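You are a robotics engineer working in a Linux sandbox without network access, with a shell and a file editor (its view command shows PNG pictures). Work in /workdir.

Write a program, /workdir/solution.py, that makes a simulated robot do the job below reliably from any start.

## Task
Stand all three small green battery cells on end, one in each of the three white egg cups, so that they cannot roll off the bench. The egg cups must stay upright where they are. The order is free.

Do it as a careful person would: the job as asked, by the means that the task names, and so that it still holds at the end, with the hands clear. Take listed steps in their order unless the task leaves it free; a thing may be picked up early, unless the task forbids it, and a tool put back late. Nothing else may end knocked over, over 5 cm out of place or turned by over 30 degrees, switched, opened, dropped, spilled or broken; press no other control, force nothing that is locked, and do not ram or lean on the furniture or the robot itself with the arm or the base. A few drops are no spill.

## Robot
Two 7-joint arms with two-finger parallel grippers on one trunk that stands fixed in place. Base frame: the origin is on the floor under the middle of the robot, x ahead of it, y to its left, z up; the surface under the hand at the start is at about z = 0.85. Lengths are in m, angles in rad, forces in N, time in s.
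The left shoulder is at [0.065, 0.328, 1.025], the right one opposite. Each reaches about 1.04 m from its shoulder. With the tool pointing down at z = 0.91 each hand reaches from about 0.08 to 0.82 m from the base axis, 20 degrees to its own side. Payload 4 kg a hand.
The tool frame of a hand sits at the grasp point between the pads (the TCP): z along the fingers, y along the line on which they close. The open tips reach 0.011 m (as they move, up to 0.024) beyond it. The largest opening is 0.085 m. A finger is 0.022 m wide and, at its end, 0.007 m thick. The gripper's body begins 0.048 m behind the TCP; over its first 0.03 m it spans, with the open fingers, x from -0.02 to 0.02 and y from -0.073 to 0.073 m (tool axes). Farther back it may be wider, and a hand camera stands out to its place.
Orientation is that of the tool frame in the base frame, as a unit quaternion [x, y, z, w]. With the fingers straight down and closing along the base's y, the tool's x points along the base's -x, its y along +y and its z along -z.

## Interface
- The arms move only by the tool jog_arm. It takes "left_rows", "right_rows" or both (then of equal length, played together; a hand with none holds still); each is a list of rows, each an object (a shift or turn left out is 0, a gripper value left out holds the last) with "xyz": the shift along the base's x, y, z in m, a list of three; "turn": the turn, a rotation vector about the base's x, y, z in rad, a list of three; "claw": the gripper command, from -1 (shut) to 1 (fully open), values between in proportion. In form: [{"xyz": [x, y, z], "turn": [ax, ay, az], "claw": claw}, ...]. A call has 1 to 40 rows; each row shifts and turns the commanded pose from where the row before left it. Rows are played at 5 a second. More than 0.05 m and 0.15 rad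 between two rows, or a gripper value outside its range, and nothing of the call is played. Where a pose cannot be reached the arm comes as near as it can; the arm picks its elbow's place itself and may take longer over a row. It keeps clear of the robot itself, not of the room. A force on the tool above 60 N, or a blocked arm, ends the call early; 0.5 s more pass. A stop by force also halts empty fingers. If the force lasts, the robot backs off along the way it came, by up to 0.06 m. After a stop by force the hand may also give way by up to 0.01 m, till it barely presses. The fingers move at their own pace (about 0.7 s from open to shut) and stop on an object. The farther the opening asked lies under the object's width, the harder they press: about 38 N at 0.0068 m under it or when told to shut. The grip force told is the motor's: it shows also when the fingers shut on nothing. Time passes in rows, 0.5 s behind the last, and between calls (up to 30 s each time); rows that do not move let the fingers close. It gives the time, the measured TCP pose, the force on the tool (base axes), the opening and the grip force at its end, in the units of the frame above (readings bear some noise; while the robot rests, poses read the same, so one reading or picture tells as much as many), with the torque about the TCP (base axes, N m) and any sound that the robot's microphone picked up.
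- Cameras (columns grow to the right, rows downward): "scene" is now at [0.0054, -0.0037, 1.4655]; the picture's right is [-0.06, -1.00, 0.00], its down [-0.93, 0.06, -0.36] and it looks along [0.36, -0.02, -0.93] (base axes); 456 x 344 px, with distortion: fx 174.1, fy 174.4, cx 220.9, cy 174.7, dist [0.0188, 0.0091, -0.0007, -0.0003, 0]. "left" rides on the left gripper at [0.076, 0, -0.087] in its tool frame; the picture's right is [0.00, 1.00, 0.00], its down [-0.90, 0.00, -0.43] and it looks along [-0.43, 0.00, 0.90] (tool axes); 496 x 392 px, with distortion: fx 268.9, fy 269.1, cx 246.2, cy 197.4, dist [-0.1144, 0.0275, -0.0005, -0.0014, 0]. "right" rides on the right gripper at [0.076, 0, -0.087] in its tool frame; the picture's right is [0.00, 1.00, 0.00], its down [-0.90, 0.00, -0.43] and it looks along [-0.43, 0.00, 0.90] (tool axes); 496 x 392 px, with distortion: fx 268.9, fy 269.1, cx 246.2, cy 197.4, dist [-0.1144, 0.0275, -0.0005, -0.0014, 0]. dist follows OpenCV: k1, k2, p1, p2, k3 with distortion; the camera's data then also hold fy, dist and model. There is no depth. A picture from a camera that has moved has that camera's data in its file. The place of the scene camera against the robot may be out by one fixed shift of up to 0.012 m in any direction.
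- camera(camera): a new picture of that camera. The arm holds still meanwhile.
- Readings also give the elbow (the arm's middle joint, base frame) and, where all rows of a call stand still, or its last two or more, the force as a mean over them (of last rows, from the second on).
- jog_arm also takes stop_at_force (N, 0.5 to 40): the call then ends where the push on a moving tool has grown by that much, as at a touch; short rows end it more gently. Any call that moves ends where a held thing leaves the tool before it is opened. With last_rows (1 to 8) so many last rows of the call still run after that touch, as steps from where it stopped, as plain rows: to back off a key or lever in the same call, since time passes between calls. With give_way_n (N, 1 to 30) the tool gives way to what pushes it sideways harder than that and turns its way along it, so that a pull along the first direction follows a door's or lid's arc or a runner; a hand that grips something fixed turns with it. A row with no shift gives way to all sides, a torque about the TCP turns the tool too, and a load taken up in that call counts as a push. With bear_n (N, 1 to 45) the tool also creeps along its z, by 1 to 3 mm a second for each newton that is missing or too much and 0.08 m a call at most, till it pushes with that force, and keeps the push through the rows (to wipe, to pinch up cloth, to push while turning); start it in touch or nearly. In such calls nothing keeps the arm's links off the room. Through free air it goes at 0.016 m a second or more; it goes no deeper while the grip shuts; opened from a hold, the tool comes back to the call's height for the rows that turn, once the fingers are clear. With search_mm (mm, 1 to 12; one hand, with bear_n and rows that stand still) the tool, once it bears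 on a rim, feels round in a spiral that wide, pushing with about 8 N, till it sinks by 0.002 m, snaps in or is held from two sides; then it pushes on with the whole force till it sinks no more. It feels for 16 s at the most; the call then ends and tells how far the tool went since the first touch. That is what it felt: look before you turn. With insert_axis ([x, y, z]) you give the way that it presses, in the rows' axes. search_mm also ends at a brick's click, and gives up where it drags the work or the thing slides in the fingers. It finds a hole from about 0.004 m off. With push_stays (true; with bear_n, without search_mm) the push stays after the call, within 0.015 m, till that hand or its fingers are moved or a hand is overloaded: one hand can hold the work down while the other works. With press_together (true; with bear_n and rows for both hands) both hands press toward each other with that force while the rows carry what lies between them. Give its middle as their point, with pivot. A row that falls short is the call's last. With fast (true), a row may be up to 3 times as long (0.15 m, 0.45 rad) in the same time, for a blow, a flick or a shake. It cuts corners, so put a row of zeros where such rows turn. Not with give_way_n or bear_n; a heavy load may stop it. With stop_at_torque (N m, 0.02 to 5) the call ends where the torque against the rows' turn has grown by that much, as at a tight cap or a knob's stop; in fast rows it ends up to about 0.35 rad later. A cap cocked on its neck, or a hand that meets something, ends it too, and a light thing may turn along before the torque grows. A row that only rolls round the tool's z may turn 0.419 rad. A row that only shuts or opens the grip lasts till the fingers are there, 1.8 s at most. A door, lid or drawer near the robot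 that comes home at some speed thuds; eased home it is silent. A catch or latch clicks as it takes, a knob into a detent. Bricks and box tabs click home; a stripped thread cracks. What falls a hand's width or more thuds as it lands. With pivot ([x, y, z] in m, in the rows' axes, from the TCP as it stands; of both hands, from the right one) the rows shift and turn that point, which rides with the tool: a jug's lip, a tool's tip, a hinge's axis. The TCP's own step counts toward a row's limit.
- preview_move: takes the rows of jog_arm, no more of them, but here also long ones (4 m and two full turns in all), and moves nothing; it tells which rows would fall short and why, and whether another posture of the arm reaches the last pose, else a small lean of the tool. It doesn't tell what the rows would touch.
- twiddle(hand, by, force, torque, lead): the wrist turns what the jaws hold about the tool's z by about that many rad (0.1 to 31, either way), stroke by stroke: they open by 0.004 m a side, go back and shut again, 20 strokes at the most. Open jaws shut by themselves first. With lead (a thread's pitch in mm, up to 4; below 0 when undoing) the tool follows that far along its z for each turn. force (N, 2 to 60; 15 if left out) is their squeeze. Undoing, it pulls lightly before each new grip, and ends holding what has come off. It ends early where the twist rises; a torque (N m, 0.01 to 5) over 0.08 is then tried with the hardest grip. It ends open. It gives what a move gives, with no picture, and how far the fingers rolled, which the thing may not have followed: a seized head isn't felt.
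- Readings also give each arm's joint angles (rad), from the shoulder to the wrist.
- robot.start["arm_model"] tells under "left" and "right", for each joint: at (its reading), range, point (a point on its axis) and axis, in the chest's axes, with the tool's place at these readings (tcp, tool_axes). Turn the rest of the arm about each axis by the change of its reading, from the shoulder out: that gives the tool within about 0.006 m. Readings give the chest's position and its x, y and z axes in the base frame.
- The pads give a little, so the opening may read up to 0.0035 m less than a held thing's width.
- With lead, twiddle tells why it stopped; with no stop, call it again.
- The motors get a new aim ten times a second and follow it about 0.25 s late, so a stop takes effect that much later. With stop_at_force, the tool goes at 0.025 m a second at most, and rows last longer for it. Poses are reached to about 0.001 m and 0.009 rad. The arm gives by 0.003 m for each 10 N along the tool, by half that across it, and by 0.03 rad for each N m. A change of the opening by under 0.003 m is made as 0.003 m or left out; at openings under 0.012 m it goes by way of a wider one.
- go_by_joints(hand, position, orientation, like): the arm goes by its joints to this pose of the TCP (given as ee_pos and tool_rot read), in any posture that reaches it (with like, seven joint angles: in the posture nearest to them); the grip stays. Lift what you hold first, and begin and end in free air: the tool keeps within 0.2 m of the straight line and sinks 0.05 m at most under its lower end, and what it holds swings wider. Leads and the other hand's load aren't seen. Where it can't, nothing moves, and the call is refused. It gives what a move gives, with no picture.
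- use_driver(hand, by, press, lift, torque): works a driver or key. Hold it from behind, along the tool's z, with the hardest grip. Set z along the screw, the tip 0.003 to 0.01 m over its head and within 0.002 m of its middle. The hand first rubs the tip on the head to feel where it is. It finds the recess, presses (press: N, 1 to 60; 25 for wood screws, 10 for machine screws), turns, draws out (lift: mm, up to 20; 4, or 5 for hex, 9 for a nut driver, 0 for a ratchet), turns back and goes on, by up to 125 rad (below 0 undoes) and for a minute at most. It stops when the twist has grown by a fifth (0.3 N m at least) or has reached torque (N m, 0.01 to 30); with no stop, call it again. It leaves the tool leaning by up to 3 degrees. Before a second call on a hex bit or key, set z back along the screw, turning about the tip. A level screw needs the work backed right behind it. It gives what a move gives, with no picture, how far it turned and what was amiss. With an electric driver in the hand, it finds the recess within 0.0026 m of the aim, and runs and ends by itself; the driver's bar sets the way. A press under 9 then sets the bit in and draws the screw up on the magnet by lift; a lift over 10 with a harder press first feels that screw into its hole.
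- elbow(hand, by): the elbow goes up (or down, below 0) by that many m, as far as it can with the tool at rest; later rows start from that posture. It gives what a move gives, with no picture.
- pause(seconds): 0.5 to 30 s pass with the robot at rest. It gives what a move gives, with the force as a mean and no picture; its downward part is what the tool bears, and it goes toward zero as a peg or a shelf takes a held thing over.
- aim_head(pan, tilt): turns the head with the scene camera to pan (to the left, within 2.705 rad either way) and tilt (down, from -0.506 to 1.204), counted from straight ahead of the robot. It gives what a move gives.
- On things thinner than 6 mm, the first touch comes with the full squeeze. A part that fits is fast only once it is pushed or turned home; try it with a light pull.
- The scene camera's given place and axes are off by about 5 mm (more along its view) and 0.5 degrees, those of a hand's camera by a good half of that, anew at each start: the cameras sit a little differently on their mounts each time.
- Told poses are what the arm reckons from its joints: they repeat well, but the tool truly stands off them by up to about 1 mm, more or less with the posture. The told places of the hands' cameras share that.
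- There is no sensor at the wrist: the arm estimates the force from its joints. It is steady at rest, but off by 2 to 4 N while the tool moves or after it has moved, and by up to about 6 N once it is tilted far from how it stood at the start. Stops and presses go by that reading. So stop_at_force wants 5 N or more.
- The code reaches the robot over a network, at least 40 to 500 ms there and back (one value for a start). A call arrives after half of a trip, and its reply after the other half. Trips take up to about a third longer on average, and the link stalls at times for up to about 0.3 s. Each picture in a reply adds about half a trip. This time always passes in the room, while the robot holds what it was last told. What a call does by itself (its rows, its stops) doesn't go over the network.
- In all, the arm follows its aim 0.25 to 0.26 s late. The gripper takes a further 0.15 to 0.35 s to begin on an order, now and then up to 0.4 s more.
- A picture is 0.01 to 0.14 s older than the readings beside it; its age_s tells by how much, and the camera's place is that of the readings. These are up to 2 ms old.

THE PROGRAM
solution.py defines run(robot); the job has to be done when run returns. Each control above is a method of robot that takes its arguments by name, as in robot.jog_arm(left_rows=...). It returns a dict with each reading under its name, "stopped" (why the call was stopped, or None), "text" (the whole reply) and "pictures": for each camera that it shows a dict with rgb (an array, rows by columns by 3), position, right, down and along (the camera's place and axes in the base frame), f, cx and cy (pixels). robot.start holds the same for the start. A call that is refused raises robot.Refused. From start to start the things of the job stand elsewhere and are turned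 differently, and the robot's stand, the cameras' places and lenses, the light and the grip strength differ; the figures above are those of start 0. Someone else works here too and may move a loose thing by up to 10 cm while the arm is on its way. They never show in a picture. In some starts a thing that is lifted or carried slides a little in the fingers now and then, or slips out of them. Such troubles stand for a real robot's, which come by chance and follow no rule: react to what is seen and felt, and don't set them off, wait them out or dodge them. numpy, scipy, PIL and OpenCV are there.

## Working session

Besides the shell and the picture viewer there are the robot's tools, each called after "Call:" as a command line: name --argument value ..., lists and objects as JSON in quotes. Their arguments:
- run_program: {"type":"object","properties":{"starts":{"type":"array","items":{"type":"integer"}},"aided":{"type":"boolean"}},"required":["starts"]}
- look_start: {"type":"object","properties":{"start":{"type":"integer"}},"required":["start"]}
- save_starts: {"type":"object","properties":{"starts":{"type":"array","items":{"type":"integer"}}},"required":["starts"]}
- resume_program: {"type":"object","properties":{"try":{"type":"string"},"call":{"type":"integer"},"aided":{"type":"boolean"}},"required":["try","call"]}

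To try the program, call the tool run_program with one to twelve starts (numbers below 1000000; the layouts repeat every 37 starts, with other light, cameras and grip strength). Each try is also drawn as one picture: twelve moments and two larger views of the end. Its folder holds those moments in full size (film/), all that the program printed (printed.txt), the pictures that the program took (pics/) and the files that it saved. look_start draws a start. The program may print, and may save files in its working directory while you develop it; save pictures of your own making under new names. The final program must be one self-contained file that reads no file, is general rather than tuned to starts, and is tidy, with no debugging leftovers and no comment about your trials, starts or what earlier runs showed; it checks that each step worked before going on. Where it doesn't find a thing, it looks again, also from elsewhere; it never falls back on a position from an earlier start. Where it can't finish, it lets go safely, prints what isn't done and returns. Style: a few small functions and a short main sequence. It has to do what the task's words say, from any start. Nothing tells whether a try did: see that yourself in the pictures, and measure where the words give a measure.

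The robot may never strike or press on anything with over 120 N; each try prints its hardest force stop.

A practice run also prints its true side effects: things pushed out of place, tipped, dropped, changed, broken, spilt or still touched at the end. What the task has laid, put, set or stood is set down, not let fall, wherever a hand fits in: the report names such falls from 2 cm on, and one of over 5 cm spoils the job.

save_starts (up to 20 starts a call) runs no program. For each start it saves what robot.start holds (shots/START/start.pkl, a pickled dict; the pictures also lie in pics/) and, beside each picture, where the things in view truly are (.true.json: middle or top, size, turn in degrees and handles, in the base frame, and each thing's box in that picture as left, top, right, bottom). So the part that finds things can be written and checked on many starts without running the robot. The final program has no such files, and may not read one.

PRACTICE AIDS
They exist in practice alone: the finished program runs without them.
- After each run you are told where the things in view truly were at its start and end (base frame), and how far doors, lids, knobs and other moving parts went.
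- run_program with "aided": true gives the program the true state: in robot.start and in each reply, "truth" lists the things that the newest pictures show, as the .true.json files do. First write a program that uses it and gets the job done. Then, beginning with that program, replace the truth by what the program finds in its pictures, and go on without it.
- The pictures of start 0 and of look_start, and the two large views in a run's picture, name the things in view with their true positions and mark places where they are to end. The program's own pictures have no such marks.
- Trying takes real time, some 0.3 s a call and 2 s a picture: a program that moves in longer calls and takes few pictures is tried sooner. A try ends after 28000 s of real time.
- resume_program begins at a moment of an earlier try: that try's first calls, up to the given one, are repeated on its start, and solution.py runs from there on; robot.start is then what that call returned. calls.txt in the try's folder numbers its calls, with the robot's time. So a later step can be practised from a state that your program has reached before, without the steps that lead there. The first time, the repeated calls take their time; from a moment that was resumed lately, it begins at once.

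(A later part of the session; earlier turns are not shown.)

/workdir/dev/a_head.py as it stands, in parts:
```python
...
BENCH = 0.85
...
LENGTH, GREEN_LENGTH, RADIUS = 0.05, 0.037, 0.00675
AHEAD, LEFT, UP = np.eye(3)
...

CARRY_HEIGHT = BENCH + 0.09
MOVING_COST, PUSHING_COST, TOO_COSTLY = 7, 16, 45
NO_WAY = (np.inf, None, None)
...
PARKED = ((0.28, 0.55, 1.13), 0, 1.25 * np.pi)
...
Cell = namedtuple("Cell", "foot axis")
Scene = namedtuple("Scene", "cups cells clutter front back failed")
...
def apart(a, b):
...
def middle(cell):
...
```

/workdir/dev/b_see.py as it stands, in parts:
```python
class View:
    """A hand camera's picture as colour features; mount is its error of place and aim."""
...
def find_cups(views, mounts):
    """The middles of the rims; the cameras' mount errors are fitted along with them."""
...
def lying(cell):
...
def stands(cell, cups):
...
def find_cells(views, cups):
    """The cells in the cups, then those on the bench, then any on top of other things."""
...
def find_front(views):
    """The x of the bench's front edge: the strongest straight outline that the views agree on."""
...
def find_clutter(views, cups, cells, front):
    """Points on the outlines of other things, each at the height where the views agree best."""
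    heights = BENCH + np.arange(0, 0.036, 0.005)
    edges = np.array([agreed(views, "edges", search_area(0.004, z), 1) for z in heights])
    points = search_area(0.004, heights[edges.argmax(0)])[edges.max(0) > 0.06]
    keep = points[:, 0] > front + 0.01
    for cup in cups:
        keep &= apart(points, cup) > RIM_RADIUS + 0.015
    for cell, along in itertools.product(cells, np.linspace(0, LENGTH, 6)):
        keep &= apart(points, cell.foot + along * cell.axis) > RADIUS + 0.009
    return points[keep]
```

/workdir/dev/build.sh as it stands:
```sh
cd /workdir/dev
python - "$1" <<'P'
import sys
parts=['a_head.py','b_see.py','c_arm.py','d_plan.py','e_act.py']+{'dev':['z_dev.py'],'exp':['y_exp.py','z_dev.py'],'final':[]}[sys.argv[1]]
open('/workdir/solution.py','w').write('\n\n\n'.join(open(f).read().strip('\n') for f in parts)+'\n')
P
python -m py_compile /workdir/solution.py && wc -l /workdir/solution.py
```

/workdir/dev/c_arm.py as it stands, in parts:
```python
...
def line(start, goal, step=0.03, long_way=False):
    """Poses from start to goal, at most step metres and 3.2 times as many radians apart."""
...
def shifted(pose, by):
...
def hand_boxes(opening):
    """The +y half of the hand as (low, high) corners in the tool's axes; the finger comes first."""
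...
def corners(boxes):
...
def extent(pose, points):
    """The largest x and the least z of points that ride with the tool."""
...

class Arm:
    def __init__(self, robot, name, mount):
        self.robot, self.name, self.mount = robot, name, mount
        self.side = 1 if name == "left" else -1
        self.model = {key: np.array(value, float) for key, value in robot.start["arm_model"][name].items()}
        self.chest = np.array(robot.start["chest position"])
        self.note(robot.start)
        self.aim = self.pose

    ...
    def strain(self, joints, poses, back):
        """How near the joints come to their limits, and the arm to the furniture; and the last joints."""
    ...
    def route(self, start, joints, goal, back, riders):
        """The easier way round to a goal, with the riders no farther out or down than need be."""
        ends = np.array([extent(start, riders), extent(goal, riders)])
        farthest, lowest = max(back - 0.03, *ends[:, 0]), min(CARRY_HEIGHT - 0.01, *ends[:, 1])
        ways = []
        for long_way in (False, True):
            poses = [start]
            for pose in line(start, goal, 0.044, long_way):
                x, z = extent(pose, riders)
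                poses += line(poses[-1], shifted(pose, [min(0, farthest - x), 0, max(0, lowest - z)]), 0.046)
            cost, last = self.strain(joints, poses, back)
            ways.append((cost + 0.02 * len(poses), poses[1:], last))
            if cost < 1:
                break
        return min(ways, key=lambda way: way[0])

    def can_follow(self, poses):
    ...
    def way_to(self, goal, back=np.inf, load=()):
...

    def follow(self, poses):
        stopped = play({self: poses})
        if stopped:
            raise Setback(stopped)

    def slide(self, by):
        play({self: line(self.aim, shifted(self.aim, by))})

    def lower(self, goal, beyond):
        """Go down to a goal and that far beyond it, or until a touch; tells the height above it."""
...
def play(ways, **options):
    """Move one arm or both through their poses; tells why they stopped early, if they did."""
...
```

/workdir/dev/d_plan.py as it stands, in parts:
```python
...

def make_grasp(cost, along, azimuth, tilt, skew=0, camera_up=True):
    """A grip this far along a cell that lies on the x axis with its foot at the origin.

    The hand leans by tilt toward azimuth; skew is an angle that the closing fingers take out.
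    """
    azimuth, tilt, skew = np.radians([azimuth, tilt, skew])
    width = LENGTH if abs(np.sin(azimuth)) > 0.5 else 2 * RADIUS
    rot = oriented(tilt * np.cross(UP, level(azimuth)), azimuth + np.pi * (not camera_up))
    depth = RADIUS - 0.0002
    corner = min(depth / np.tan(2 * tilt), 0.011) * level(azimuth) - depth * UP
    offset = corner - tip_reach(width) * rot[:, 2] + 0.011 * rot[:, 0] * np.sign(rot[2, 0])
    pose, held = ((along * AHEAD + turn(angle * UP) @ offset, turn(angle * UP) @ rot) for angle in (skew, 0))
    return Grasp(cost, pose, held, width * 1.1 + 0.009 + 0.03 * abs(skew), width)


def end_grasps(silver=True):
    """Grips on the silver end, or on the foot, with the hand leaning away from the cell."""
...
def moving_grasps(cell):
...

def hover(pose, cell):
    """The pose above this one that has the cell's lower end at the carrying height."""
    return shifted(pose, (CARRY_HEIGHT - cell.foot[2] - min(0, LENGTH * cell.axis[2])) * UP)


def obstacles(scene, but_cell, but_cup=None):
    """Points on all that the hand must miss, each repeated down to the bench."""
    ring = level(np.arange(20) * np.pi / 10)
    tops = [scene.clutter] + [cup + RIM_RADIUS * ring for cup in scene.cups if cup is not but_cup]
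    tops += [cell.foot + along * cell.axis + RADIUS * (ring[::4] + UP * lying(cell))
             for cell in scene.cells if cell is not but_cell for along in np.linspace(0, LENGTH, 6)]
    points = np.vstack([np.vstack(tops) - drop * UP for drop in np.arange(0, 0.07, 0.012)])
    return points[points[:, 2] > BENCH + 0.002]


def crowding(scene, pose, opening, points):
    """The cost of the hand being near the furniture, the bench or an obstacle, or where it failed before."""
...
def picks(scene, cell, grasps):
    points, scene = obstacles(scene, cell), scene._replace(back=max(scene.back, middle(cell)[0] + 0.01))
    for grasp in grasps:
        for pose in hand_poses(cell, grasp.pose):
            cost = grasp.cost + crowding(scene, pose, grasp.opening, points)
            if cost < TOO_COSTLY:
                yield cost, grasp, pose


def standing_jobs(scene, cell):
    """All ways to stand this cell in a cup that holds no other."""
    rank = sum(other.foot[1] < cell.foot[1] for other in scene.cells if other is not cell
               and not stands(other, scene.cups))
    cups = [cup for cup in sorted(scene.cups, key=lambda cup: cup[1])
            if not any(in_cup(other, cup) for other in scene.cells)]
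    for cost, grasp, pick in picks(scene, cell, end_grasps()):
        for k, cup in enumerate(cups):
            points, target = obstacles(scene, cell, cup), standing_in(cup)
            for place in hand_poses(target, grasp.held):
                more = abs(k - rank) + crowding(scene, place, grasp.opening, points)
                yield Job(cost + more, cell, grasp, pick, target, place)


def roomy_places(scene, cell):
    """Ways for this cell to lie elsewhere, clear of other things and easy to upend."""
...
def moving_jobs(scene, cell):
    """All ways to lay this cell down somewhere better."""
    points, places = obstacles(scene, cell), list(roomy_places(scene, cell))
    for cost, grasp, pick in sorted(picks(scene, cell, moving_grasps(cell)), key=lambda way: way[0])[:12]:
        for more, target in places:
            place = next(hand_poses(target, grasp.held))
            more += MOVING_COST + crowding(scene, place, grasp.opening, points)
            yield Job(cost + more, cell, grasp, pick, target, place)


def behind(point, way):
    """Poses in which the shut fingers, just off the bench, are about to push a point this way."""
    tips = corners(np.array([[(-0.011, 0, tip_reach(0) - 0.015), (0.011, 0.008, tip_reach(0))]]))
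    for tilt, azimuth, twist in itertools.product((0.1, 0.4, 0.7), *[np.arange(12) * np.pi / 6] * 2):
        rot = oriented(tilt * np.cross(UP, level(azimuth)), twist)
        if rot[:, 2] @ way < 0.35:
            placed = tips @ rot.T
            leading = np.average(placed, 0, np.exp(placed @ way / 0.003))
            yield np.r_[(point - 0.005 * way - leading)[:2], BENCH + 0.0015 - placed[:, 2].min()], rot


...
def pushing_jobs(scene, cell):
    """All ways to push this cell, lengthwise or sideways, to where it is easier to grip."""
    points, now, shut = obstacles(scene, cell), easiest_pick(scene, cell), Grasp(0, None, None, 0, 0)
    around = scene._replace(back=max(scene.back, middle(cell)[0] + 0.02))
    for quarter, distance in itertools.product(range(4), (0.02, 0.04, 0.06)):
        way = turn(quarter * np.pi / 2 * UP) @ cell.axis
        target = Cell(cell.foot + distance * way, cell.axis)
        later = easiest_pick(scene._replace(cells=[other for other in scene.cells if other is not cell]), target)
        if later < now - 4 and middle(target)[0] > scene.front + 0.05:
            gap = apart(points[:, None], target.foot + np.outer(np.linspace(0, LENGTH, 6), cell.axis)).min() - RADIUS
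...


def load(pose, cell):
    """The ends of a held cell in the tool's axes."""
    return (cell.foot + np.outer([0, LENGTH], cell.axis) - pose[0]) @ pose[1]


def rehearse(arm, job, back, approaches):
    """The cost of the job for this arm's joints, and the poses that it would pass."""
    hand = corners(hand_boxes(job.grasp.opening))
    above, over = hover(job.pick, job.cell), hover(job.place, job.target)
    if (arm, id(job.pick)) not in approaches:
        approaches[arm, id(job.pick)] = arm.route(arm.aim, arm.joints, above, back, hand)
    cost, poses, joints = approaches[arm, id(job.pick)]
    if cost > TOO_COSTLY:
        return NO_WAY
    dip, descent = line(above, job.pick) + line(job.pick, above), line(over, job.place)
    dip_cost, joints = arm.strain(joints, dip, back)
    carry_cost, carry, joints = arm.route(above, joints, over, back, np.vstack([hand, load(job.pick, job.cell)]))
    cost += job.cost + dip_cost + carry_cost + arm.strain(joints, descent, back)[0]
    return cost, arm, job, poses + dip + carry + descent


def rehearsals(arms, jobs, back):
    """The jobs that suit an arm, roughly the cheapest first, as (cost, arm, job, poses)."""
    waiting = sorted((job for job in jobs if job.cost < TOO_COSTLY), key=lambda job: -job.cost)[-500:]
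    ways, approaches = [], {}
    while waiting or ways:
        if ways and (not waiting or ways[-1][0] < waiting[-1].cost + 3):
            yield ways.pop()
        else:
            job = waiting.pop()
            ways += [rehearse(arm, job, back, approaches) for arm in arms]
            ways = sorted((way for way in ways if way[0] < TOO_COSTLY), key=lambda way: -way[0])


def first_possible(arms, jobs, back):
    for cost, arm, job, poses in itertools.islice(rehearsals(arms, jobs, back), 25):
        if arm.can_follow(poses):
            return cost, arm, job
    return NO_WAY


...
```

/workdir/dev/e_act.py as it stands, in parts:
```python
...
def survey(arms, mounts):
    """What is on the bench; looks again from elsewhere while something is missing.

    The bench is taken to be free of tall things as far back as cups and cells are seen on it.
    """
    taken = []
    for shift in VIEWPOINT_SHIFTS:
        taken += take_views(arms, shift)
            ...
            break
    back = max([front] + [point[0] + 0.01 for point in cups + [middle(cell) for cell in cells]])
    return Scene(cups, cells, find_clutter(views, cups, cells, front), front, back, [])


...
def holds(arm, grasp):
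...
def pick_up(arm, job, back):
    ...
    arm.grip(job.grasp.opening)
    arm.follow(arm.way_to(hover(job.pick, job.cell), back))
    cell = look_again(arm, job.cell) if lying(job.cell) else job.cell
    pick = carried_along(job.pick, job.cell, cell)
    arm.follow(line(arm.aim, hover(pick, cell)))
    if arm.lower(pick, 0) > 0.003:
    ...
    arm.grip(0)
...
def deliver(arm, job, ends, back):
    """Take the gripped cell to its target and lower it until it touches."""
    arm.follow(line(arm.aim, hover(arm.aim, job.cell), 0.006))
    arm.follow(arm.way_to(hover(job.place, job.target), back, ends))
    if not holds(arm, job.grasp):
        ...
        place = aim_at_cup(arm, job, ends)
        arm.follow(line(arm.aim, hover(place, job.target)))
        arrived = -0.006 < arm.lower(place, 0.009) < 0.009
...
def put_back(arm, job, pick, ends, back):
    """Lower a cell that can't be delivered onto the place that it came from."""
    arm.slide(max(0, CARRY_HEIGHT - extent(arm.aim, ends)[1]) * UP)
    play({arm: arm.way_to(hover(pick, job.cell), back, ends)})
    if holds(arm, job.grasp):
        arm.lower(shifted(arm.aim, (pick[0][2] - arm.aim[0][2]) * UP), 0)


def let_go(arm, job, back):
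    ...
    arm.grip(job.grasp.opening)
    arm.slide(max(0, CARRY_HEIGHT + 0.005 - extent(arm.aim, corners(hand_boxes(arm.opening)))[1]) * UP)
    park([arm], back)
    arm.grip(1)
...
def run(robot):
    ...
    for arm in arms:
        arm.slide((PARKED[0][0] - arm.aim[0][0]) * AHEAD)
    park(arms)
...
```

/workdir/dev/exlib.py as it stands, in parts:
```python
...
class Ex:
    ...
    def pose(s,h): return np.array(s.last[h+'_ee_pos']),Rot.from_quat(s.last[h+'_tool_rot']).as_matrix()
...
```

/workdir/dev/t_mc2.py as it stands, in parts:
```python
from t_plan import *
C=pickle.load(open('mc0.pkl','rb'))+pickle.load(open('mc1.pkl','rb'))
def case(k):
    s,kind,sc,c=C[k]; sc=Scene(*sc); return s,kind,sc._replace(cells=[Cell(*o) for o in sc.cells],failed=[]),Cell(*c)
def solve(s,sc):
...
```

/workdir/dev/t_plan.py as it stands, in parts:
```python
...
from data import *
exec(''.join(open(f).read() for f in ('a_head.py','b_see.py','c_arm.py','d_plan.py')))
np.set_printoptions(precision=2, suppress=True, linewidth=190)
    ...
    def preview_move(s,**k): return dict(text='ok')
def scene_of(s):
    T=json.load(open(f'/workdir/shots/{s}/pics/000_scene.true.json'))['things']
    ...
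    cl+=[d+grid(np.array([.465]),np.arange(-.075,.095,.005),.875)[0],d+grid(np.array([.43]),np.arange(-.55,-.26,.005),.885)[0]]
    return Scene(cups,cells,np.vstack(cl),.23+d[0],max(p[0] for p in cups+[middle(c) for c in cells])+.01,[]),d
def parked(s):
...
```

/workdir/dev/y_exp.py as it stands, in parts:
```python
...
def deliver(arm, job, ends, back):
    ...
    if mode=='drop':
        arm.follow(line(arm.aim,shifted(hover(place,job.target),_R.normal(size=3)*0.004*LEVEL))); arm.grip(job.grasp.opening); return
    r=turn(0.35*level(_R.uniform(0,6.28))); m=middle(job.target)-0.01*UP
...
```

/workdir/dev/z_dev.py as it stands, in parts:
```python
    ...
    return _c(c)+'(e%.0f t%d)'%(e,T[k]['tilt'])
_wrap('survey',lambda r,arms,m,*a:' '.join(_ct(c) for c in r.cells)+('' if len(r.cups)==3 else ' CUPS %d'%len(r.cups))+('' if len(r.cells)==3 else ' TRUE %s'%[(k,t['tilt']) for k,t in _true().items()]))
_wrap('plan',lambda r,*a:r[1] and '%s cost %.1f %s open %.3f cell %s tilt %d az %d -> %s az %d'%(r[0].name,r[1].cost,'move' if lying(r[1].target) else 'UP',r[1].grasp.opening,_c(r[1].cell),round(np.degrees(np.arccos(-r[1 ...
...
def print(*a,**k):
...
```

```bash
cd /workdir/dev; export OMP_NUM_THREADS=1
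python - <<'P'
s=open('d_plan.py').read()
s=s.replace("if later < now - 4 and middle(target)[0] > scene.front + 0.05:","if later < now - 4 and scene.front + 0.05 < middle(target)[0] < max(scene.back - 0.03, middle(cell)[0] + 0.01):")
open('d_plan.py','w').write(s)
s=open('t_mc2.py').read()
s=s.replace("failed=[]),Cell(*c)","failed=[],back=max(sc.back,sc.front+.197)),Cell(*c)")
s=s.replace("C=pickle","import os,t_plan\nif os.environ.get('NOPUSH'): t_plan.best_pushing=lambda *a:NO_WAY\nC=pickle")
open('t_mc2.py','w').write(s)
P
H=$(cat h0.txt h1.txt | awk '$5>=24{print $1}' | sort -n | paste -sd,); echo $H > hard
(NOPUSH=1 timeout 560 python t_mc2.py $H > g0.txt 2>&1 &); timeout 560 python t_mc2.py $H > g1.txt 2>&1; paste -d'|' <(cut -d' ' -f1,6- g0.txt) <(cut -d' ' -f16- g1.txt) | cut -c1-170
```

```text
1 x-f 177 back-x 20 y 100 az 187 cup 46 m12 U1 m44 U1 6s|m12 U1 m44 U1 7s
17 x-f 197 back-x 0 y 261 az 66 cup 172 m20(x220) m9 U4 31s|m20(x220) m9 U4 32s
26 x-f 168 back-x 29 y 266 az 289 cup 57 m10 U1 m38 U4 33s|m10 U1 P24 m10 U1 36s
45 x-f 194 back-x 4 y 260 az 180 cup 53 FAIL 1s|FAIL 2s
47 x-f 151 back-x 47 y 328 az 23 cup 27 m30 U1 2s|m30 U1 4s
48 x-f 195 back-x 2 y 384 az 73 cup 150 FAIL 13s|FAIL 13s
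62 x-f 175 back-x 22 y -29 az 175 cup 72 U4 m20(x210) U1 3s|U4 m20(x210) U1 3s
64 x-f 59 back-x 138 y -248 az 225 cup 79 m9 U1 U11 m20(x210) U1 12s|m9 U1 U11 m20(x210) U1 11s
66 x-f 54 back-x 143 y -76 az 106 cup 116 U4 m20(x210) U1 3s|U4 m20(x210) U1 3s
67 x-f 200 back-x -3 y 172 az 64 cup 112 m31(x222) U1 7s|P24(x229) m16 U1 9s
69 x-f 70 back-x 127 y -212 az 319 cup 73 m9 U1 U11 m20(x210) U1 9s|m9 U1 U11 m20(x210) U1 9s
70 x-f 61 back-x 136 y -76 az 346 cup 109 m11 U2 m20(x210) U1 5s|m11 U2 m20(x210) U1 5s
71 x-f 72 back-x 125 y -67 az 334 cup 100 m10 U1 m20(x210) U1 5s|m10 U1 m20(x210) U1 5s
74 x-f 187 back-x 10 y 148 az 264 cup 91 m42 U1 2s|P25(x206) m17 U1 6s
82 x-f 190 back-x 7 y 285 az 298 cup 67 m10 U1 FAIL 24s|m10 U1 P31(x227) m29 U7 34s
132 x-f 181 back-x 16 y 353 az 105 cup 38 FAIL 0s|FAIL 1s
138 x-f 192 back-x 5 y 304 az 98 cup 78 FAIL 1s|P30(x230) m12 U3 4s
143 x-f 163 back-x 34 y 323 az 160 cup 47 FAIL 0s|P40 U2 2s
165 x-f 148 back-x 49 y 2 az 239 cup 48 U1 U2 m24 U1 2s|U1 U2 m24 U1 4s
178 x-f 147 back-x 54 y -56 az 321 cup 24 m8 U3 m10 U8(x207) m42 U8 38s|m8 U3 m10 U8(x207) m42 U8 39s
180 x-f 179 back-x 18 y -43 az 176 cup 45 m27 U1 3s|m27 U1 5s
203 x-f 119 back-x 78 y 257 az 339 cup 26 m43 U1 1s|m43 U1 4s
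204 x-f 128 back-x 69 y 108 az 94 cup 39 U19 2s|U19 2s
220 x-f 119 back-x 78 y 253 az 147 cup 59 m11 U1 m13 U1 10s|m11 U1 m13 U1 11s
222 x-f 145 back-x 52 y 96 az 70 cup 114 m12 U1 1s|m12 U1 1s
226 x-f 112 back-x 85 y 34 az 255 cup 48 m13 U1 1s|m13 U1 1s
229 x-f 179 back-x 18 y 54 az 292 cup 68 m10 U2 m12 U2 m23 U10 69s|m10 U2 m12 U2 P26(x216) m10 m8 U2 80s
239 x-f 177 back-x 20 y 217 az 339 cup 32 FAIL 2s|FAIL 3s
274 x-f 118 back-x 79 y 85 az 249 cup 48 m17 U1 2s|m17 U1 2s
296 x-f 177 back-x 21 y 93 az 127 cup 70 m25(x205) U3 2s|P25(x213) m13 U3 5s
305 x-f 202 back-x -2 y 219 az 240 cup 105 m25(x222) U1 2s|P23(x211) P23(x248) U5 6s
```

```bash
cd /workdir/dev; export OMP_NUM_THREADS=1
cat > t_why.py <<'P'
from t_mc2 import *
az=lambda p:int(np.degrees(np.arctan2(-p[1][1,2],-p[1][0,2]))%360); tl=lambda p:round(np.degrees(np.arccos(-p[1][2,2])))
for k in map(int,sys.argv[1:]):
    s,kind,sc,c=case(k); arms=parked(s); c=[o for o in sc.cells if np.allclose(o.foot,c.foot)][0]
    print(k,'front',sc.front,'cell',middle(c),'cups',[u[:2] for u in sc.cups])
    P=sorted(picks(sc,c,moving_grasps(c)),key=lambda w:w[0]); print(len(P),'places',len(list(roomy_places(sc,c))))
    for cost,g,p in P[:8]:
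        o=[]
        for a in arms:
            c1,_,j=a.route(a.aim,a.joints,hover(p,c),sc.back,corners(hand_boxes(g.opening))); c2,j=a.strain(j,line(hover(p,c),p),sc.back); o.append('%.0f+%.0f %s'%(c1,c2,j.round(1)))
        print('  %.0f w%.0f t%d az%d up%d'%(cost,g.width*1e3,tl(p),az(p),p[1][2,0]>0),*o)
P
python t_why.py 48 82 17
```

```text
48 front 0.32999999999999996 cell [0.52 0.38 0.86] cups [array([0.5 , 0.24]), array([ 0.51, -0.02]), array([ 0.47, -0.36])]
15 places 800
  3 w50 t55 az173 up1 10+19 [-0.4  0.6  0.   2.6 -2.7  1.1  3.2] 143+343 [-2.1 -1.7 -2.1 -0.7 -0.1  1.9 -1.5]
  4 w50 t55 az163 up1 5+18 [-0.6  0.6 -0.   2.5 -2.3  1.   3.2] 1241+667 [-1.9 -1.4 -3.1  0.4  0.9  1.4 -1.7]
  5 w50 t45 az163 up1 1+5 [-0.6  0.5 -0.2  2.4 -2.3  0.6  3. ] 714+257 [ 1.2  1.4 -0.6  0.2  1.4  1.6 -1.6]
  5 w50 t45 az173 up1 18+9 [-0.4  0.5 -0.   2.5 -2.6  0.6  3. ] 719+142 [ 1.2  1.5 -0.7  0.1  1.5  1.5 -1.4]
  6 w50 t35 az173 up0 9+110 [-0.8  0.5 -0.8  2.3 -0.8 -0.2 -1.9] 374+114 [ 0.7  0.9 -0.8  1.8  1.4  1.2  0.9]
  8 w50 t55 az153 up1 1+11 [-0.7  0.7 -0.1  2.4 -2.   0.8  3.1] 1799+1004 [-2.   4.4  0.3  0.9  0.5  4.1 -4.5]
  10 w50 t35 az163 up0 1+123 [-1.2  0.7 -1.1  2.2 -1.3 -0.3 -1.1] 300+133 [ 1.1  1.2 -0.8  0.6  1.3  1.6  1.3]
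  17 w50 t25 az173 up0 0+13 [-0.4  0.4 -0.2  2.1 -0.2  0.2 -2.6] 314+130 [ 1.   1.2 -0.8  0.5  1.1  1.4  1.6]
82 front 0.2799999999999999 cell [0.47 0.29 0.86] cups [array([0.43, 0.23]), array([0.45, 0.03]), array([ 0.46, -0.1 ])]
9 places 489
  16 w14 t55 az136 up1 4+13 [-0.7  0.6 -0.1  2.5 -1.8  0.9  3.1] 1351+18225 [-0.7 -0.9  1.  13.6 -2.3 15.2  0.3]
  18 w14 t55 az153 up1 15+35 [-0.4  0.7  0.   2.7 -2.3  1.1  3.3] 81+72 [-1.9 -1.6 -2.1 -0.3 -0.1  1.9 -1.7]
  23 w14 t45 az153 up1 6+14 [-0.4  0.4 -0.1  2.6 -2.3  0.7  3. ] 84+73 [-2.  -1.5 -1.5 -0.3 -0.9  1.9 -1.7]
  27 w14 t35 az153 up0 1+27 [-0.6  0.4 -0.5  2.4 -2.2  0.2 -0.4] 253+54 [ 1.2  1.4 -0.8  0.1  1.4  1.8  1.5]
  31 w14 t45 az136 up1 1+3 [-0.7  0.5 -0.3  2.4 -1.7  0.6  2.8] 531+352 [ 1.6  1.9 -0.4 -1.3  1.5  2.1 -1.1]
  35 w14 t55 az136 up1 4+14 [-0.7  0.6 -0.2  2.5 -1.8  0.9  3.1] 339+164784 [ -9.    1.5  -9.    5.4  35.5   0.7 -43.3]
  35 w14 t55 az153 up1 15+34 [-0.4  0.7  0.   2.7 -2.4  1.1  3.3] 45+70 [-1.9 -1.6 -2.2 -0.2 -0.   1.9 -1.7]
  42 w14 t25 az153 up0 0+14 [-0.5  0.3 -0.4  2.3 -0.4  0.2 -2.2] 330+130 [ 1.   1.2 -0.8  0.7  1.2  1.6  1.2]
17 front 0.23 cell [0.43 0.26 0.86] cups [array([0.29, 0.16]), array([ 0.39, -0.06]), array([ 0.33, -0.33])]
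14 places 471
  4 w50 t55 az166 up1 37+81 [-0.   1.1 -0.3  3.  -3.2  1.9  3.4] 0+0 [-1.4 -1.4 -1.9  0.9 -0.3  1.1 -1.4]
  5 w50 t55 az156 up1 31+60 [-0.2  0.9  0.   2.9 -2.6  1.5  3.5] 2+1 [-1.6 -1.4 -1.9  0.5 -0.2  1.5 -1.6]
  6 w50 t45 az166 up1 83+56 [-0.1  0.4 -0.2  2.8 -3.1  0.9  3.3] 0+0 [-1.5 -1.2 -2.1  0.9 -0.2  1.1 -1.4]
  8 w50 t35 az166 up0 21+225 [-0.6  0.4 -0.9  2.6 -0.7 -0.5 -2.3] 1+0 [ 1.   1.2 -0.8  0.8  1.4  1.6  1.2]
  10 w50 t45 az156 up1 15+29 [-0.1  0.4  0.   2.8 -2.6  0.8  3.2] 2+1 [-1.6 -1.3 -2.2  0.6 -0.1  1.4 -1.6]
  11 w14 t45 az211 up1 3+39 [-1.5 -0.8 -1.9  2.4  0.2  0.  -1.5] 7+25 [-1.5 -0.9 -2.4  1.7 -0.3  0.1 -0.4]
  19 w14 t55 az211 up1 28+83 [-1.5 -1.  -1.9  2.5 -0.  -0.1 -1.3] 32+70 [-1.4 -1.  -2.3  1.7 -0.4 -0.1 -0.5]
  19 w14 t45 az211 up1 4+48 [-1.6 -0.8 -1.9  2.4  0.3  0.  -1.5] 88+21 [-1.6 -0.9 -2.5  1.6 -0.2  0.1 -0.5]
```

```bash
cd /workdir/dev; export OMP_NUM_THREADS=1; cp d_plan.py d_plan_push.py
python - <<'P'
s=open('d_plan.py').read()
s=s[:s.index("def behind(")]+'''def load(pose, cell):
    """The ends of a held cell in the tool's axes."""
    return (cell.foot + np.outer([0, LENGTH], cell.axis) - pose[0]) @ pose[1]


def rehearse_pick(arm, job, back):
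    """The cost for the arm's joints of fetching the cell, the poses on that way, and the last joints."""
    above = hover(job.pick, job.cell)
    cost, poses, joints = arm.route(arm.aim, arm.joints, above, back, corners(hand_boxes(job.grasp.opening)))
    dip = line(above, job.pick) + line(job.pick, above)
    dip_cost, joints = arm.strain(joints, dip, back)
    return cost + dip_cost, poses + dip, joints


def rehearse_place(arm, job, back, joints):
    """The same for taking it to its target, without the joints."""
    over = hover(job.place, job.target)
    riders = np.vstack([corners(hand_boxes(job.grasp.opening)), load(job.pick, job.cell)])
    cost, poses, joints = arm.route(hover(job.pick, job.cell), joints, over, back, riders)
    descent = line(over, job.place)
    return cost + arm.strain(joints, descent, back)[0], poses + descent


def rehearsals(arms, jobs, back):
    """The jobs that suit an arm, roughly the cheapest first, as (cost, arm, job, poses)."""
    fetches, waiting, ways = {}, [], []
    for job, arm in itertools.product([job for job in jobs if job.cost < TOO_COSTLY], arms):
        if (arm, id(job.pick)) not in fetches:
            fetches[arm, id(job.pick)] = rehearse_pick(arm, job, back)
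        cost, poses, joints = fetches[arm, id(job.pick)]
        waiting.append((job.cost + cost, arm, job, poses, joints))
    for cost, arm, job, poses, joints in affordable(waiting)[:500]:
        while ways and ways[0][0] < cost + 3:
            yield ways.pop(0)
        more, later = rehearse_place(arm, job, back, joints)
        ways = affordable(ways + [(cost + more, arm, job, poses + later)])
    yield from ways


def best_standing(arms, scene, cell):
    for cost, arm, job, poses in itertools.islice(rehearsals(arms, standing_jobs(scene, cell), scene.back), 25):
        if arm.can_follow(poses):
            return cost, arm, job
    return NO_WAY


def best_moving(arms, scene, cell):
    """A move after which the cell can be stood up, at the cost of both."""
    tried = []
    for cost, arm, job, poses in itertools.islice(rehearsals(arms, moving_jobs(scene, cell), scene.back), 60):
        if all(apart(job.target.foot, way[2].target.foot) > 0.05 for way in tried) and arm.can_follow(poses):
            later = scene._replace(cells=[job.target if other is cell else other for other in scene.cells])
            tried.append((cost + best_standing(arms, later, job.target)[0], arm, job))
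            if tried[-1][0] < cost + MOVING_COST or len(tried) > 3:
                break
    return min(tried, key=lambda way: way[0], default=NO_WAY)


def plan(arms, scene):
    """The arm and the job to do next, or None for both."""
    loose = [cell for cell in scene.cells if not stands(cell, scene.cups)]
    ways = [NO_WAY] + [best_standing(arms, scene, cell) for cell in loose if lying(cell)]
    if min(way[0] for way in ways) > MOVING_COST + 3:
        ways += [best_moving(arms, scene, cell) for cell in loose]
    return min(ways, key=lambda way: way[0])[1:]
'''
s=s.replace('''def make_grasp(''','''def affordable(ways):
    """Those of the ways, tuples that begin with a cost, that aren't too costly; the cheapest first."""
    return sorted((way for way in ways if way[0] < TOO_COSTLY), key=lambda way: way[0])


def make_grasp(''',1)
s=s.replace('''            cost = grasp.cost + crowding(scene, pose, grasp.opening, points)
            if cost < TOO_COSTLY:
                yield cost, grasp, pose
''','''            yield grasp.cost + crowding(scene, pose, grasp.opening, points), grasp, pose
''')
s=s.replace("in picks(scene, cell, end_grasps()):","in affordable(picks(scene, cell, end_grasps())):")
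s=s.replace("in sorted(picks(scene, cell, moving_grasps(cell)), key=lambda way: way[0])[:12]:","in affordable(picks(scene, cell, moving_grasps(cell)))[:20]:")
open('d_plan.py','w').write(s)
s=open('a_head.py').read()
s=s.replace("MOVING_COST, PUSHING_COST, TOO_COSTLY = 7, 16, 45","MOVING_COST, TOO_COSTLY = 7, 50")
open('a_head.py','w').write(s)
s=open('t_plan.py').read()
s=s.replace("def scene_of","def rehearse(arm,job,back,_):\n    c,p,j=rehearse_pick(arm,job,back); return (job.cost+c+rehearse_place(arm,job,back,j)[0],)\ndef scene_of")
s=s.replace("max(p[0] for p in cups+[middle(c) for c in cells])+.01,[]),d","max([.23+d[0]+.187]+[p[0] for p in cups+[middle(c) for c in cells]])+.01,[]),d")
open('t_plan.py','w').write(s)
P
(timeout 560 python t_plan.py $(seq 0 26) > g0.txt 2>&1 &); timeout 560 python t_mc2.py $(cat hard) > g1.txt 2>&1; cut -d' ' -f1,16- g1.txt | tr '\n' ';'; echo; cut -c1-200 g0.txt
```

```text
1 m10 U5 m44 U1 6s;17 m20(x220) m8 U4 15s;26 m10 U3 m38 U4 9s;45 m49(x211) U2 2s;47 m30 U1 3s;48 m33(x226) U2 12s;62 U4 m20(x210) U3 3s;64 U10 m9 U1 m20(x210) U3 9s;66 U4 m20(x210) U1 2s;67 m34(x227) U1 4s;69 U10 m9 U1 m20(x210) U3 8s;70 m11 U1 m20(x210) U3 7s;71 m10 U1 m20(x210) U3 7s;74 m42 U1 2s;82 m10 U1 m50(x212) U6 9s;132 FAIL 0s;138 m49(x213) U1 1s;143 FAIL 0s;165 U1 U1 m24 U1 4s;178 m8 U2 m10 U8(x207) m42 U8 24s;180 m27 U1 5s;203 m43 U1 2s;204 U19 3s;220 m11 U1 m13 U1 6s;222 m12 U1 2s;226 m13 U1 2s;229 m10 U1 m12 U1 m25 U8 43s;239 FAIL 3s;274 m17 U1 4s;296 m25(x205) U1 3s;305 m25(x222) U1 2s;
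0 back 0.43 rU 4/5 35@289>135 | lU 2/10 35@281>210 | rm 9/11 3@206>199 | lU 0/2 35@199>240 3s
1 back 0.43 rU 0/1 45@126>120 | rm 7/8 25@180>180 | rU 0/2 35@180>270 | lm 9/10 3@213>300 | rU 1/8 35@119>149 13s
2 back 0.43 lU 0/3 35@194>180 | rU 4/5 35@284>135 | rm 17/18 45@199>99sk | rU 0/3 35@280>270 4s
3 back 0.43 lU 0/1 35@197>180 | rm 8/9 3@233>360 | lU 0/1 35@180>180 | rE 12/14 35@172>89 | rU 0/1 35@180>180 8s
4 back 0.43 lm 9/9 25@259>199 | lU 0/2 35@199>210 | lm 9/10 3@107>360 | rU 0/1 35@180>180 | rm 8/10 3@247>340 | rU 0/3 35@160>75 15s
5 back 0.43 rU 0/3 35@180>180 | rm 10/11 3@352>180 | rU 0/1 35@180>89 | lE 12/12 15@356>89 | rU 0/1 45@180>180 10s
6 back 0.43 rm 8/9 3@181>360 | lU 0/1 45@180>180 | rm 8/11 3@233>360 | rU 0/1 45@180>194 | rm 15/16 55@172>180sk | rU 0/1 45@180>225 25s
7 back 0.43 lU 0/1 45@173>180 | lm 8/9 3@122>360 | rU 0/1 45@180>180 | lm 8/11 3@168>360 | lU 0/1 45@180>180 6s
8 back 0.43 rU 1/6 35@105>240 | rm 8/8 3@163>360 | lU 0/1 35@180>194 | lm 12/13 25@228>80sk | lU 0/2 35@260>210 9s
9 back 0.43 rm 9/10 25@189>220 | lU 0/1 45@220>225 | lm 9/10 25@93>220 | lU 0/1 45@220>210 | lE 10/11 15@181>270 | rU 0/1 45@180>135 12s
10 back 0.43 lU 0/1 45@213>180 | lU 9/10 35@78>180 | rE 19/20 35@160>230 | rU 0/3 45@140>240 3s
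11 back 0.43 lm 8/10 3@109>360 | rU 0/2 35@180>149 | lm 9/10 3@29>360 | rU 0/1 35@180>104 | lE 10/12 15@202>89 | rU 0/1 35@180>180 15s
12 back 0.43 rU 0/1 45@144>180 | rm 9/9 25@262>180 | lU 0/2 35@180>194 | lE 10/10 25@174>89 | rU 0/1 45@180>180 12s
13 back 0.43 lU 0/1 45@193>180 | lU 0/1 35@181>194 | rm 11/11 45@206>180sk | rU 0/1 45@180>180 5s
14 back 0.43 rU 1/2 35@185>180 | rU 2/4 35@290>255 | rE 10/11 3@251>89 | rU 0/3 35@180>89 2s
15 back 0.43 lU 0/6 35@249>180 | lm 9/10 3@31>240 | lU 0/1 45@240>180 | rm 17/18 25@183>280sk | rU 0/3 55@100>180 16s
16 back 0.43 lU 0/2 45@243>194 | lm 8/9 25@231>180 | rU 0/1 35@180>89 | rm 9/10 3@328>180 | lm 7/8 25@180>180 | rU 0/2 35@180>135 21s
17 back 0.43 lm 8/8 3@102>360 | rU 0/1 45@180>180 | rm 8/8 3@217>360 | lU 0/1 45@180>135 | rm 8/9 3@206>360 | lU 0/3 45@180>194 11s
18 back 0.43 rU 0/1 45@122>180 | lm 10/11 3@153>360 | rU 0/1 45@180>180 | rm 7/8 25@293>180 | rU 0/5 35@180>180 9s
```

```bash
cd /workdir/dev; export OMP_NUM_THREADS=1; mkdir -p old9; cp [a-e]_*.py old9/
python - <<'P'
def sub(f,*pairs):
    s=open(f).read()
    for a,b in pairs:
        assert a in s,(f,a)
        s=s.replace(a,b)
    open(f,'w').write(s)
sub('a_head.py',("CARRY_HEIGHT = BENCH + 0.09","CARRY_HEIGHT = BENCH + 0.085"))
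sub('c_arm.py',
('''class Arm:''','''def kept_clear(pose, points, farthest, lowest):
    """The pose, drawn back and raised as far as it takes to keep the points within these bounds."""
    x, z = extent(pose, points)
    return shifted(pose, [min(0, farthest - x), 0, max(0, lowest - z)])


class Arm:'''),
("min(CARRY_HEIGHT - 0.01, *ends[:, 1])","min(CARRY_HEIGHT, *ends[:, 1])"),
('''                x, z = extent(pose, riders)
                poses += line(poses[-1], shifted(pose, [min(0, farthest - x), 0, max(0, lowest - z)]), 0.046)
''','''                poses += line(poses[-1], kept_clear(pose, riders, farthest, lowest), 0.046)
'''),
('''    def slide(self, by):
        play({self: line(self.aim, shifted(self.aim, by))})

''',''),
('''    def follow(self, poses):
''','''    def go_straight(self, goal):
        play({self: line(self.aim, goal)})

    def follow(self, poses):
'''))
s=open('d_plan.py').read()
old=s[s.index("def hover("):s.index("def obstacles")]
sub('d_plan.py',(old,''),
('''def rehearse_pick(''','''def riders(job):
    return np.vstack([corners(hand_boxes(job.grasp.opening)), load(job.pick, job.cell)])


def hover(pose, job, back):
    """The pose above this one that has the hand and the cell in it at the carrying height."""
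    return kept_clear(pose, riders(job), back + 0.005, CARRY_HEIGHT)


def rehearse_pick('''),
("    above = hover(job.pick, job.cell)\n","    above = hover(job.pick, job, back)\n"),
('''    over = hover(job.place, job.target)
    riders = np.vstack([corners(hand_boxes(job.grasp.opening)), load(job.pick, job.cell)])
    cost, poses, joints = arm.route(hover(job.pick, job.cell), joints, over, back, riders)
''','''    over = hover(job.place, job, back)
    cost, poses, joints = arm.route(hover(job.pick, job, back), joints, over, back, riders(job))
'''))
sub('b_see.py',('''    return points[keep]
''','''    return points[keep]


def find_back(front, things, clutter):
    """The x up to which nothing tall stands: past all cups and cells, and short of the next long outline."""
    past = max([front] + [thing[0] for thing in things]) + 0.01
    outline = np.sort(clutter[clutter[:, 0] > past - 0.01, 0])[30:]
    return np.clip(outline[0] - 0.005, past, past + 0.05) if len(outline) else past
'''))
sub('e_act.py',
('''    """What is on the bench; looks again from elsewhere while something is missing.

    The bench is taken to be free of tall things as far back as cups and cells are seen on it.
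    """
''','''    """What is on the bench; looks again from elsewhere while something is missing."""
'''),
('''    back = max([front] + [point[0] + 0.01 for point in cups + [middle(cell) for cell in cells]])
    return Scene(cups, cells, find_clutter(views, cups, cells, front), front, back, [])
''','''    clutter = find_clutter(views, cups, cells, front)
    return Scene(cups, cells, clutter, front, find_back(front, cups + [*map(middle, cells)], clutter), [])
'''),
("arm.way_to(hover(job.pick, job.cell), back)","arm.way_to(hover(job.pick, job, back), back)"),
("line(arm.aim, hover(pick, cell))","line(arm.aim, hover(pick, job, back))"),
("hover(arm.aim, job.cell), 0.006","hover(arm.aim, job, back), 0.006"),
("arm.way_to(hover(job.place, job.target), back, ends)","arm.way_to(hover(job.place, job, back), back, ends)"),
("line(arm.aim, hover(place, job.target))","line(arm.aim, hover(place, job, back))"),
('''    arm.slide(max(0, CARRY_HEIGHT - extent(arm.aim, ends)[1]) * UP)
    play({arm: arm.way_to(hover(pick, job.cell), back, ends)})
    if holds(arm, job.grasp):
        arm.lower(shifted(arm.aim, (pick[0][2] - arm.aim[0][2]) * UP), 0)
''','''    arm.go_straight(hover(arm.aim, job, back))
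    if not play({arm: arm.way_to(hover(pick, job, back), back, ends)}):
        arm.lower(pick, 0)
    elif holds(arm, job.grasp):
        arm.lower(shifted(arm.aim, (pick[0][2] - arm.aim[0][2]) * UP), 0)
'''),
('''    arm.slide(max(0, CARRY_HEIGHT + 0.005 - extent(arm.aim, corners(hand_boxes(arm.opening)))[1]) * UP)
''','''    arm.go_straight(shifted(hover(arm.aim, job, back), 0.01 * UP))
'''),
("        arm.slide((PARKED[0][0] - arm.aim[0][0]) * AHEAD)","        arm.go_straight(shifted(arm.aim, (PARKED[0][0] - arm.aim[0][0]) * AHEAD))"))
sub('y_exp.py',("hover(arm.aim, job.cell)","hover(arm.aim, job, back)"),("hover(job.place, job.target)","hover(job.place, job, back)"),("hover(place,job.target)","hover(place,job,back)"))
sub('z_dev.py',("lambda r,arms,m,*a:' '.join(","lambda r,arms,m,*a:'b%.0f '%((r.back-r.front)*1e3)+' '.join("))
P
cat g0.txt | tail -8 | cut -c1-200
cat > t_blank.py <<'P'
from acc import *
S,H=pickle.load(open('cache/009_start8.pkl','rb')); s=S[0]
for mode in ('grey','noise','black','green'):
    M=np.zeros((2,6)); R=np.random.default_rng(0)
    f=lambda a:dict(grey=np.full_like(a,120),noise=R.integers(0,255,a.shape).astype('u1'),black=a*0,green=(a*np.array([.3,1,.3])).astype('u1'))[mode]
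    V=[View({**p,'rgb':f(p['rgb'])},M[int(h=='right')]) for h,p in s['pics']]
    cups=find_cups(V,M); cells,front=find_cells(V,cups),find_front(V); cl=find_clutter(V,cups,cells,front)
    print(mode,len(cups),len(cells),front,len(cl),find_back(front,cups+[*map(middle,cells)],cl))
P
python t_blank.py; bash build.sh exp
```

```text
19 back 0.43 rU 4/5 35@300>180 | lm 8/9 25@69>180 | rU 0/1 45@180>180 | rU 0/2 35@179>120 6s
20 back 0.44 lU 0/1 45@218>180 | lm 8/9 3@144>360 | lU 0/1 45@180>180 | rm 9/10 45@164>160sk | rU 0/1 45@160>180 13s
21 back 0.43 rm 8/8 15@94>180 | lU 0/3 45@180>135 | lE 12/12 55@195>209 | rU 0/2 45@119>194 | lm 12/15 15@148>80 | rU 0/2 45@260>135 14s
22 back 0.43 rm 10/11 15@166>80 | rU 0/2 35@260>135 | rm 11/13 25@154>280 | lU 0/3 35@100>194 | rE 15/16 45@208>230 | rU 0/2 45@140>194 24s
23 back 0.43 lU 0/1 45@211>194 | lm 8/8 3@91>360 | rU 0/1 35@180>149 | rE 18/19 55@163>149 | lU 0/1 45@240>210 7s
24 back 0.44 rU 0/1 45@181>180 | lU 0/2 45@194>180 | rm 8/8 3@125>360 | lU 0/1 45@180>89 5s
25 back 0.43 rU 0/2 45@167>180 | lm 8/8 35@182>180 | lU 0/1 45@180>180 | lm 8/10 3@233>360 | rU 0/1 45@180>180 9s
26 back 0.43 rU 0/1 45@172>180 | lU 0/1 35@205>180 | rU 0/3 45@138>194 1s
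grey 0 0 0.2620000000000001 0 0.27200000000000013
noise 0 0 0.27600000000000013 23991 0.28600000000000014
black 0 0 0.15 0 0.16
green 3 3 0.3260000000000002 1823 0.5286643914857239
967 /workdir/solution.py
```

Call:
run_program --starts '[26,24]' --aided true

```text
start 26: the program ran to its end; ended at 520 s after 282 calls; force stops 0; side effects: none; picture: runs/010_start26/film.png
truly, at the start (base frame, m): rechargeable cell middle [0.372, 0.183, 0.857], turned -98.0 degrees; egg cup top [0.467, 0.291, 0.872], turned -64.0 degrees; rechargeable cell middle [0.336, -0.023, 0.857], turned -132.0 degrees; egg cup top [0.42, -0.045, 0.872], turned -114.0 degrees; rechargeable cell middle [0.301, -0.131, 0.857], turned -65.0 degrees; egg cup top [0.446, -0.264, 0.872], turned 118.0 degrees; fruit dryer door middle [0.533, 0.297, 0.985], turned to 0.0 degrees (shut 0.0, open 120.0); churn lid middle [0.597, -0.09, 1.006], turned to -0.0 degrees (shut 0.0, open 100.0); egg cup middle [0.446, -0.264, 0.873], turned 118.0 degrees; churn beater middle [0.6, -0.104, 0.95], turned to -0.0 degrees (shut 0.0, open 360.0); churn crank middle [0.6, -0.191, 0.914], turned to -0.0 degrees (shut 0.0, open 360.0); rubber bung middle [0.35, -0.31, 0.865], turned -90.0 degrees; egg cup middle [0.42, -0.045, 0.873], turned -114.0 degrees; egg cup middle [0.467, 0.291, 0.873], turned -64.0 degrees; apple ring middle [0.36, 0.256, 0.854], turned -90.0 degrees; fruit dryer upper tray middle [0.685, 0.3, 1.044], slid to 0.0 (shut 0.0, open 0.2)
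truly, at the end (base frame, m): rechargeable cell middle [0.482, 0.253, 0.857], turned 95.0 degrees; egg cup top [0.467, 0.291, 0.872], turned -64.0 degrees; rechargeable cell middle [0.42, -0.041, 0.897], turned 89.0 degrees; egg cup top [0.42, -0.045, 0.872], turned -114.0 degrees; rechargeable cell middle [0.448, -0.263, 0.897], turned 106.0 degrees; egg cup top [0.446, -0.264, 0.872], turned 118.0 degrees; freshly filled cherry jar middle [0.35, 0.7, 0.907], turned -90.0 degrees; apple ring middle [0.36, 0.49, 0.854], turned -90.0 degrees; apple ring middle [0.36, 0.412, 0.854], turned -90.0 degrees; stand mixer beater middle [0.59, -0.47, 0.981], turned to 0.0 degrees (shut 0.0, open 180.0); apple ring middle [0.36, 0.334, 0.854], turned -90.0 degrees; mixer bowl middle [0.59, -0.488, 0.966], turned -90.0 degrees; rubber bung middle [0.35, -0.31, 0.865], turned -90.0 degrees; nest egg tray middle [0.44, -0.77, 0.86], turned -90.0 degrees; fruit dryer door middle [0.533, 0.297, 0.985], turned to 0.0 degrees (shut 0.0, open 120.0); stand mixer head middle [0.671, -0.47, 1.136], turned to 0.0 degrees (shut 0.0, open 50.0)
truly, parts that move: fruit dryer door turns from 0 (shut) to 120 (open) degrees: 0 at the start, 0 to 0 on the way, 0 at the end; churn lid turns from 0 (shut) to 100 (open) degrees: -0 at the start, -0 to -0 on the way, -0 at the end; churn beater turns from 0 (shut) to 360 (open) degrees: -0 at the start, -0 to -0 on the way, -0 at the end; churn crank turns from 0 (shut) to 360 (open) degrees: -0 at the start, -0 to -0 on the way, -0 at the end; fruit dryer upper tray slides from 0 (shut) to 200 (open) mm: 0 at the start, 0 to 0 on the way, 0 at the end; stand mixer beater turns from 0 (shut) to 180 (open) degrees: 0 at the start, 0 to 0 on the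 way, 0 at the end; stand mixer head turns from 0 (shut) to 50 (open) degrees: 0 at the start, 0 to 0 on the way, 0 at the end; preserving kettle dial turns from 0 (shut) to 240 (open) degrees: 0 at the start, 0 to 0 on the way, 0 at the end
Trying again: stopped in row 3 (right hand): the held thing left the tool; the commanded pose is now the measured one
Trying again: the fingers did not close on the cell
Trying again: the hand met something on its way down
Trying again: no free way to a cell and a cup was found
Trying again: no free way to a cell and a cup was found
Trying again: no free way to a cell and a cup was found
Trying again: no free way to a cell and a cup was found
Trying again: no free way to a cell and a cup was found
Trying again: no free way to a cell and a cup was found
Trying again: no free way to a cell and a cup was found
Not done: 1 of the cups hold no standing cell.

start 24: the program ran to its end; ended at 1126 s after 650 calls; force stops 0; side effects: none; picture: runs/010_start24/film.png
truly, at the start (base frame, m): rechargeable cell middle [0.401, 0.165, 0.857], turned -89.0 degrees; egg cup top [0.529, 0.239, 0.872], turned -114.0 degrees; rechargeable cell middle [0.348, -0.123, 0.857], turned -76.0 degrees; egg cup top [0.37, -0.044, 0.872], turned -104.0 degrees; rechargeable cell middle [0.378, -0.234, 0.857], turned 35.0 degrees; egg cup top [0.42, -0.399, 0.872], turned -87.0 degrees; fruit dryer switch middle [0.581, 0.2, 1.132], turned to -0.0 degrees (shut 0.0, open 36.0); rubber bung middle [0.4, -0.31, 0.865], turned -90.0 degrees; egg cup middle [0.37, -0.044, 0.873], turned -104.0 degrees; egg cup middle [0.42, -0.399, 0.873], turned -87.0 degrees; churn lid middle [0.647, -0.09, 1.006], turned to -0.0 degrees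 (shut 0.0, open 100.0); churn crank middle [0.65, -0.191, 0.914], turned to -0.0 degrees (shut 0.0, open 360.0); egg cup middle [0.529, 0.239, 0.873], turned -114.0 degrees; fruit dryer door middle [0.583, 0.297, 0.985], turned to 0.0 degrees (shut 0.0, open 120.0); stand mixer beater middle [0.64, -0.47, 0.981], turned to 0.0 degrees (shut 0.0, open 180.0); apple ring middle [0.41, 0.256, 0.854], turned -90.0 degrees
truly, at the end (base frame, m): rechargeable cell middle [0.537, 0.24, 0.894], turned 112.0 degrees; egg cup top [0.529, 0.239, 0.872], turned -114.0 degrees; rechargeable cell middle [0.42, -0.206, 0.875], turned 51.0 degrees; egg cup top [0.37, -0.044, 0.872], turned -104.0 degrees; rechargeable cell middle [0.418, -0.399, 0.897], turned -165.0 degrees; egg cup top [0.42, -0.399, 0.872], turned -87.0 degrees; apple ring middle [0.41, 0.49, 0.854], turned -90.0 degrees; new-laid egg middle [0.463, -0.692, 0.891], turned -90.0 degrees; apple ring middle [0.41, 0.412, 0.854], turned -90.0 degrees; egg cup middle [0.42, -0.399, 0.873], turned -87.0 degrees; new-laid egg middle [0.463, -0.744, 0.891], turned -90.0 degrees; new-laid egg middle [0.517, -0.692, 0.891], turned -90.0 degrees; apple ring middle [0.41, 0.334, 0.854], turned -90.0 degrees; rubber bung middle [0.4, -0.31, 0.865], turned -90.0 degrees; new-laid egg middle [0.517, -0.744, 0.891], turned -90.0 degrees; new-laid egg middle [0.463, -0.796, 0.891], turned -90.0 degrees
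truly, parts that move: fruit dryer switch turns from 0 (shut) to 36 (open) degrees: -0 at the start, -0 to -0 on the way, -0 at the end; churn lid turns from 0 (shut) to 100 (open) degrees: -0 at the start, -0 to -0 on the way, -0 at the end; churn crank turns from 0 (shut) to 360 (open) degrees: -0 at the start, -0 to -0 on the way, -0 at the end; fruit dryer door turns from 0 (shut) to 120 (open) degrees: 0 at the start, 0 to 0 on the way, 0 at the end; stand mixer beater turns from 0 (shut) to 180 (open) degrees: 0 at the start, 0 to 0 on the way, 0 at the end; churn beater turns from 0 (shut) to 360 (open) degrees: -0 at the start, -0 to -0 on the way, -0 at the end; stand mixer head turns from 0 (shut) to 50 (open) degrees: 0 at the start, 0 to 0 on the way, 0 at the end; fruit dryer middle tray slides from 0 (shut) to 200 (open) mm: 0 at the start, 0 to 0 on the way, 0 at the end
Trying again: the fingers did not close on the cell
Trying again: stopped in row 3 (left hand): the held thing left the tool; the commanded pose is now the measured one
Trying again: no free way to a cell and a cup was found
Trying again: no free way to a cell and a cup was found
Trying again: no free way to a cell and a cup was found
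Trying again: no free way to a cell and a cup was found
Trying again: no free way to a cell and a cup was found
Trying again: no free way to a cell and a cup was found
Trying again: no free way to a cell and a cup was found
Trying again: no free way to a cell and a cup was found
Not done: 2 of the cups hold no standing cell.
```

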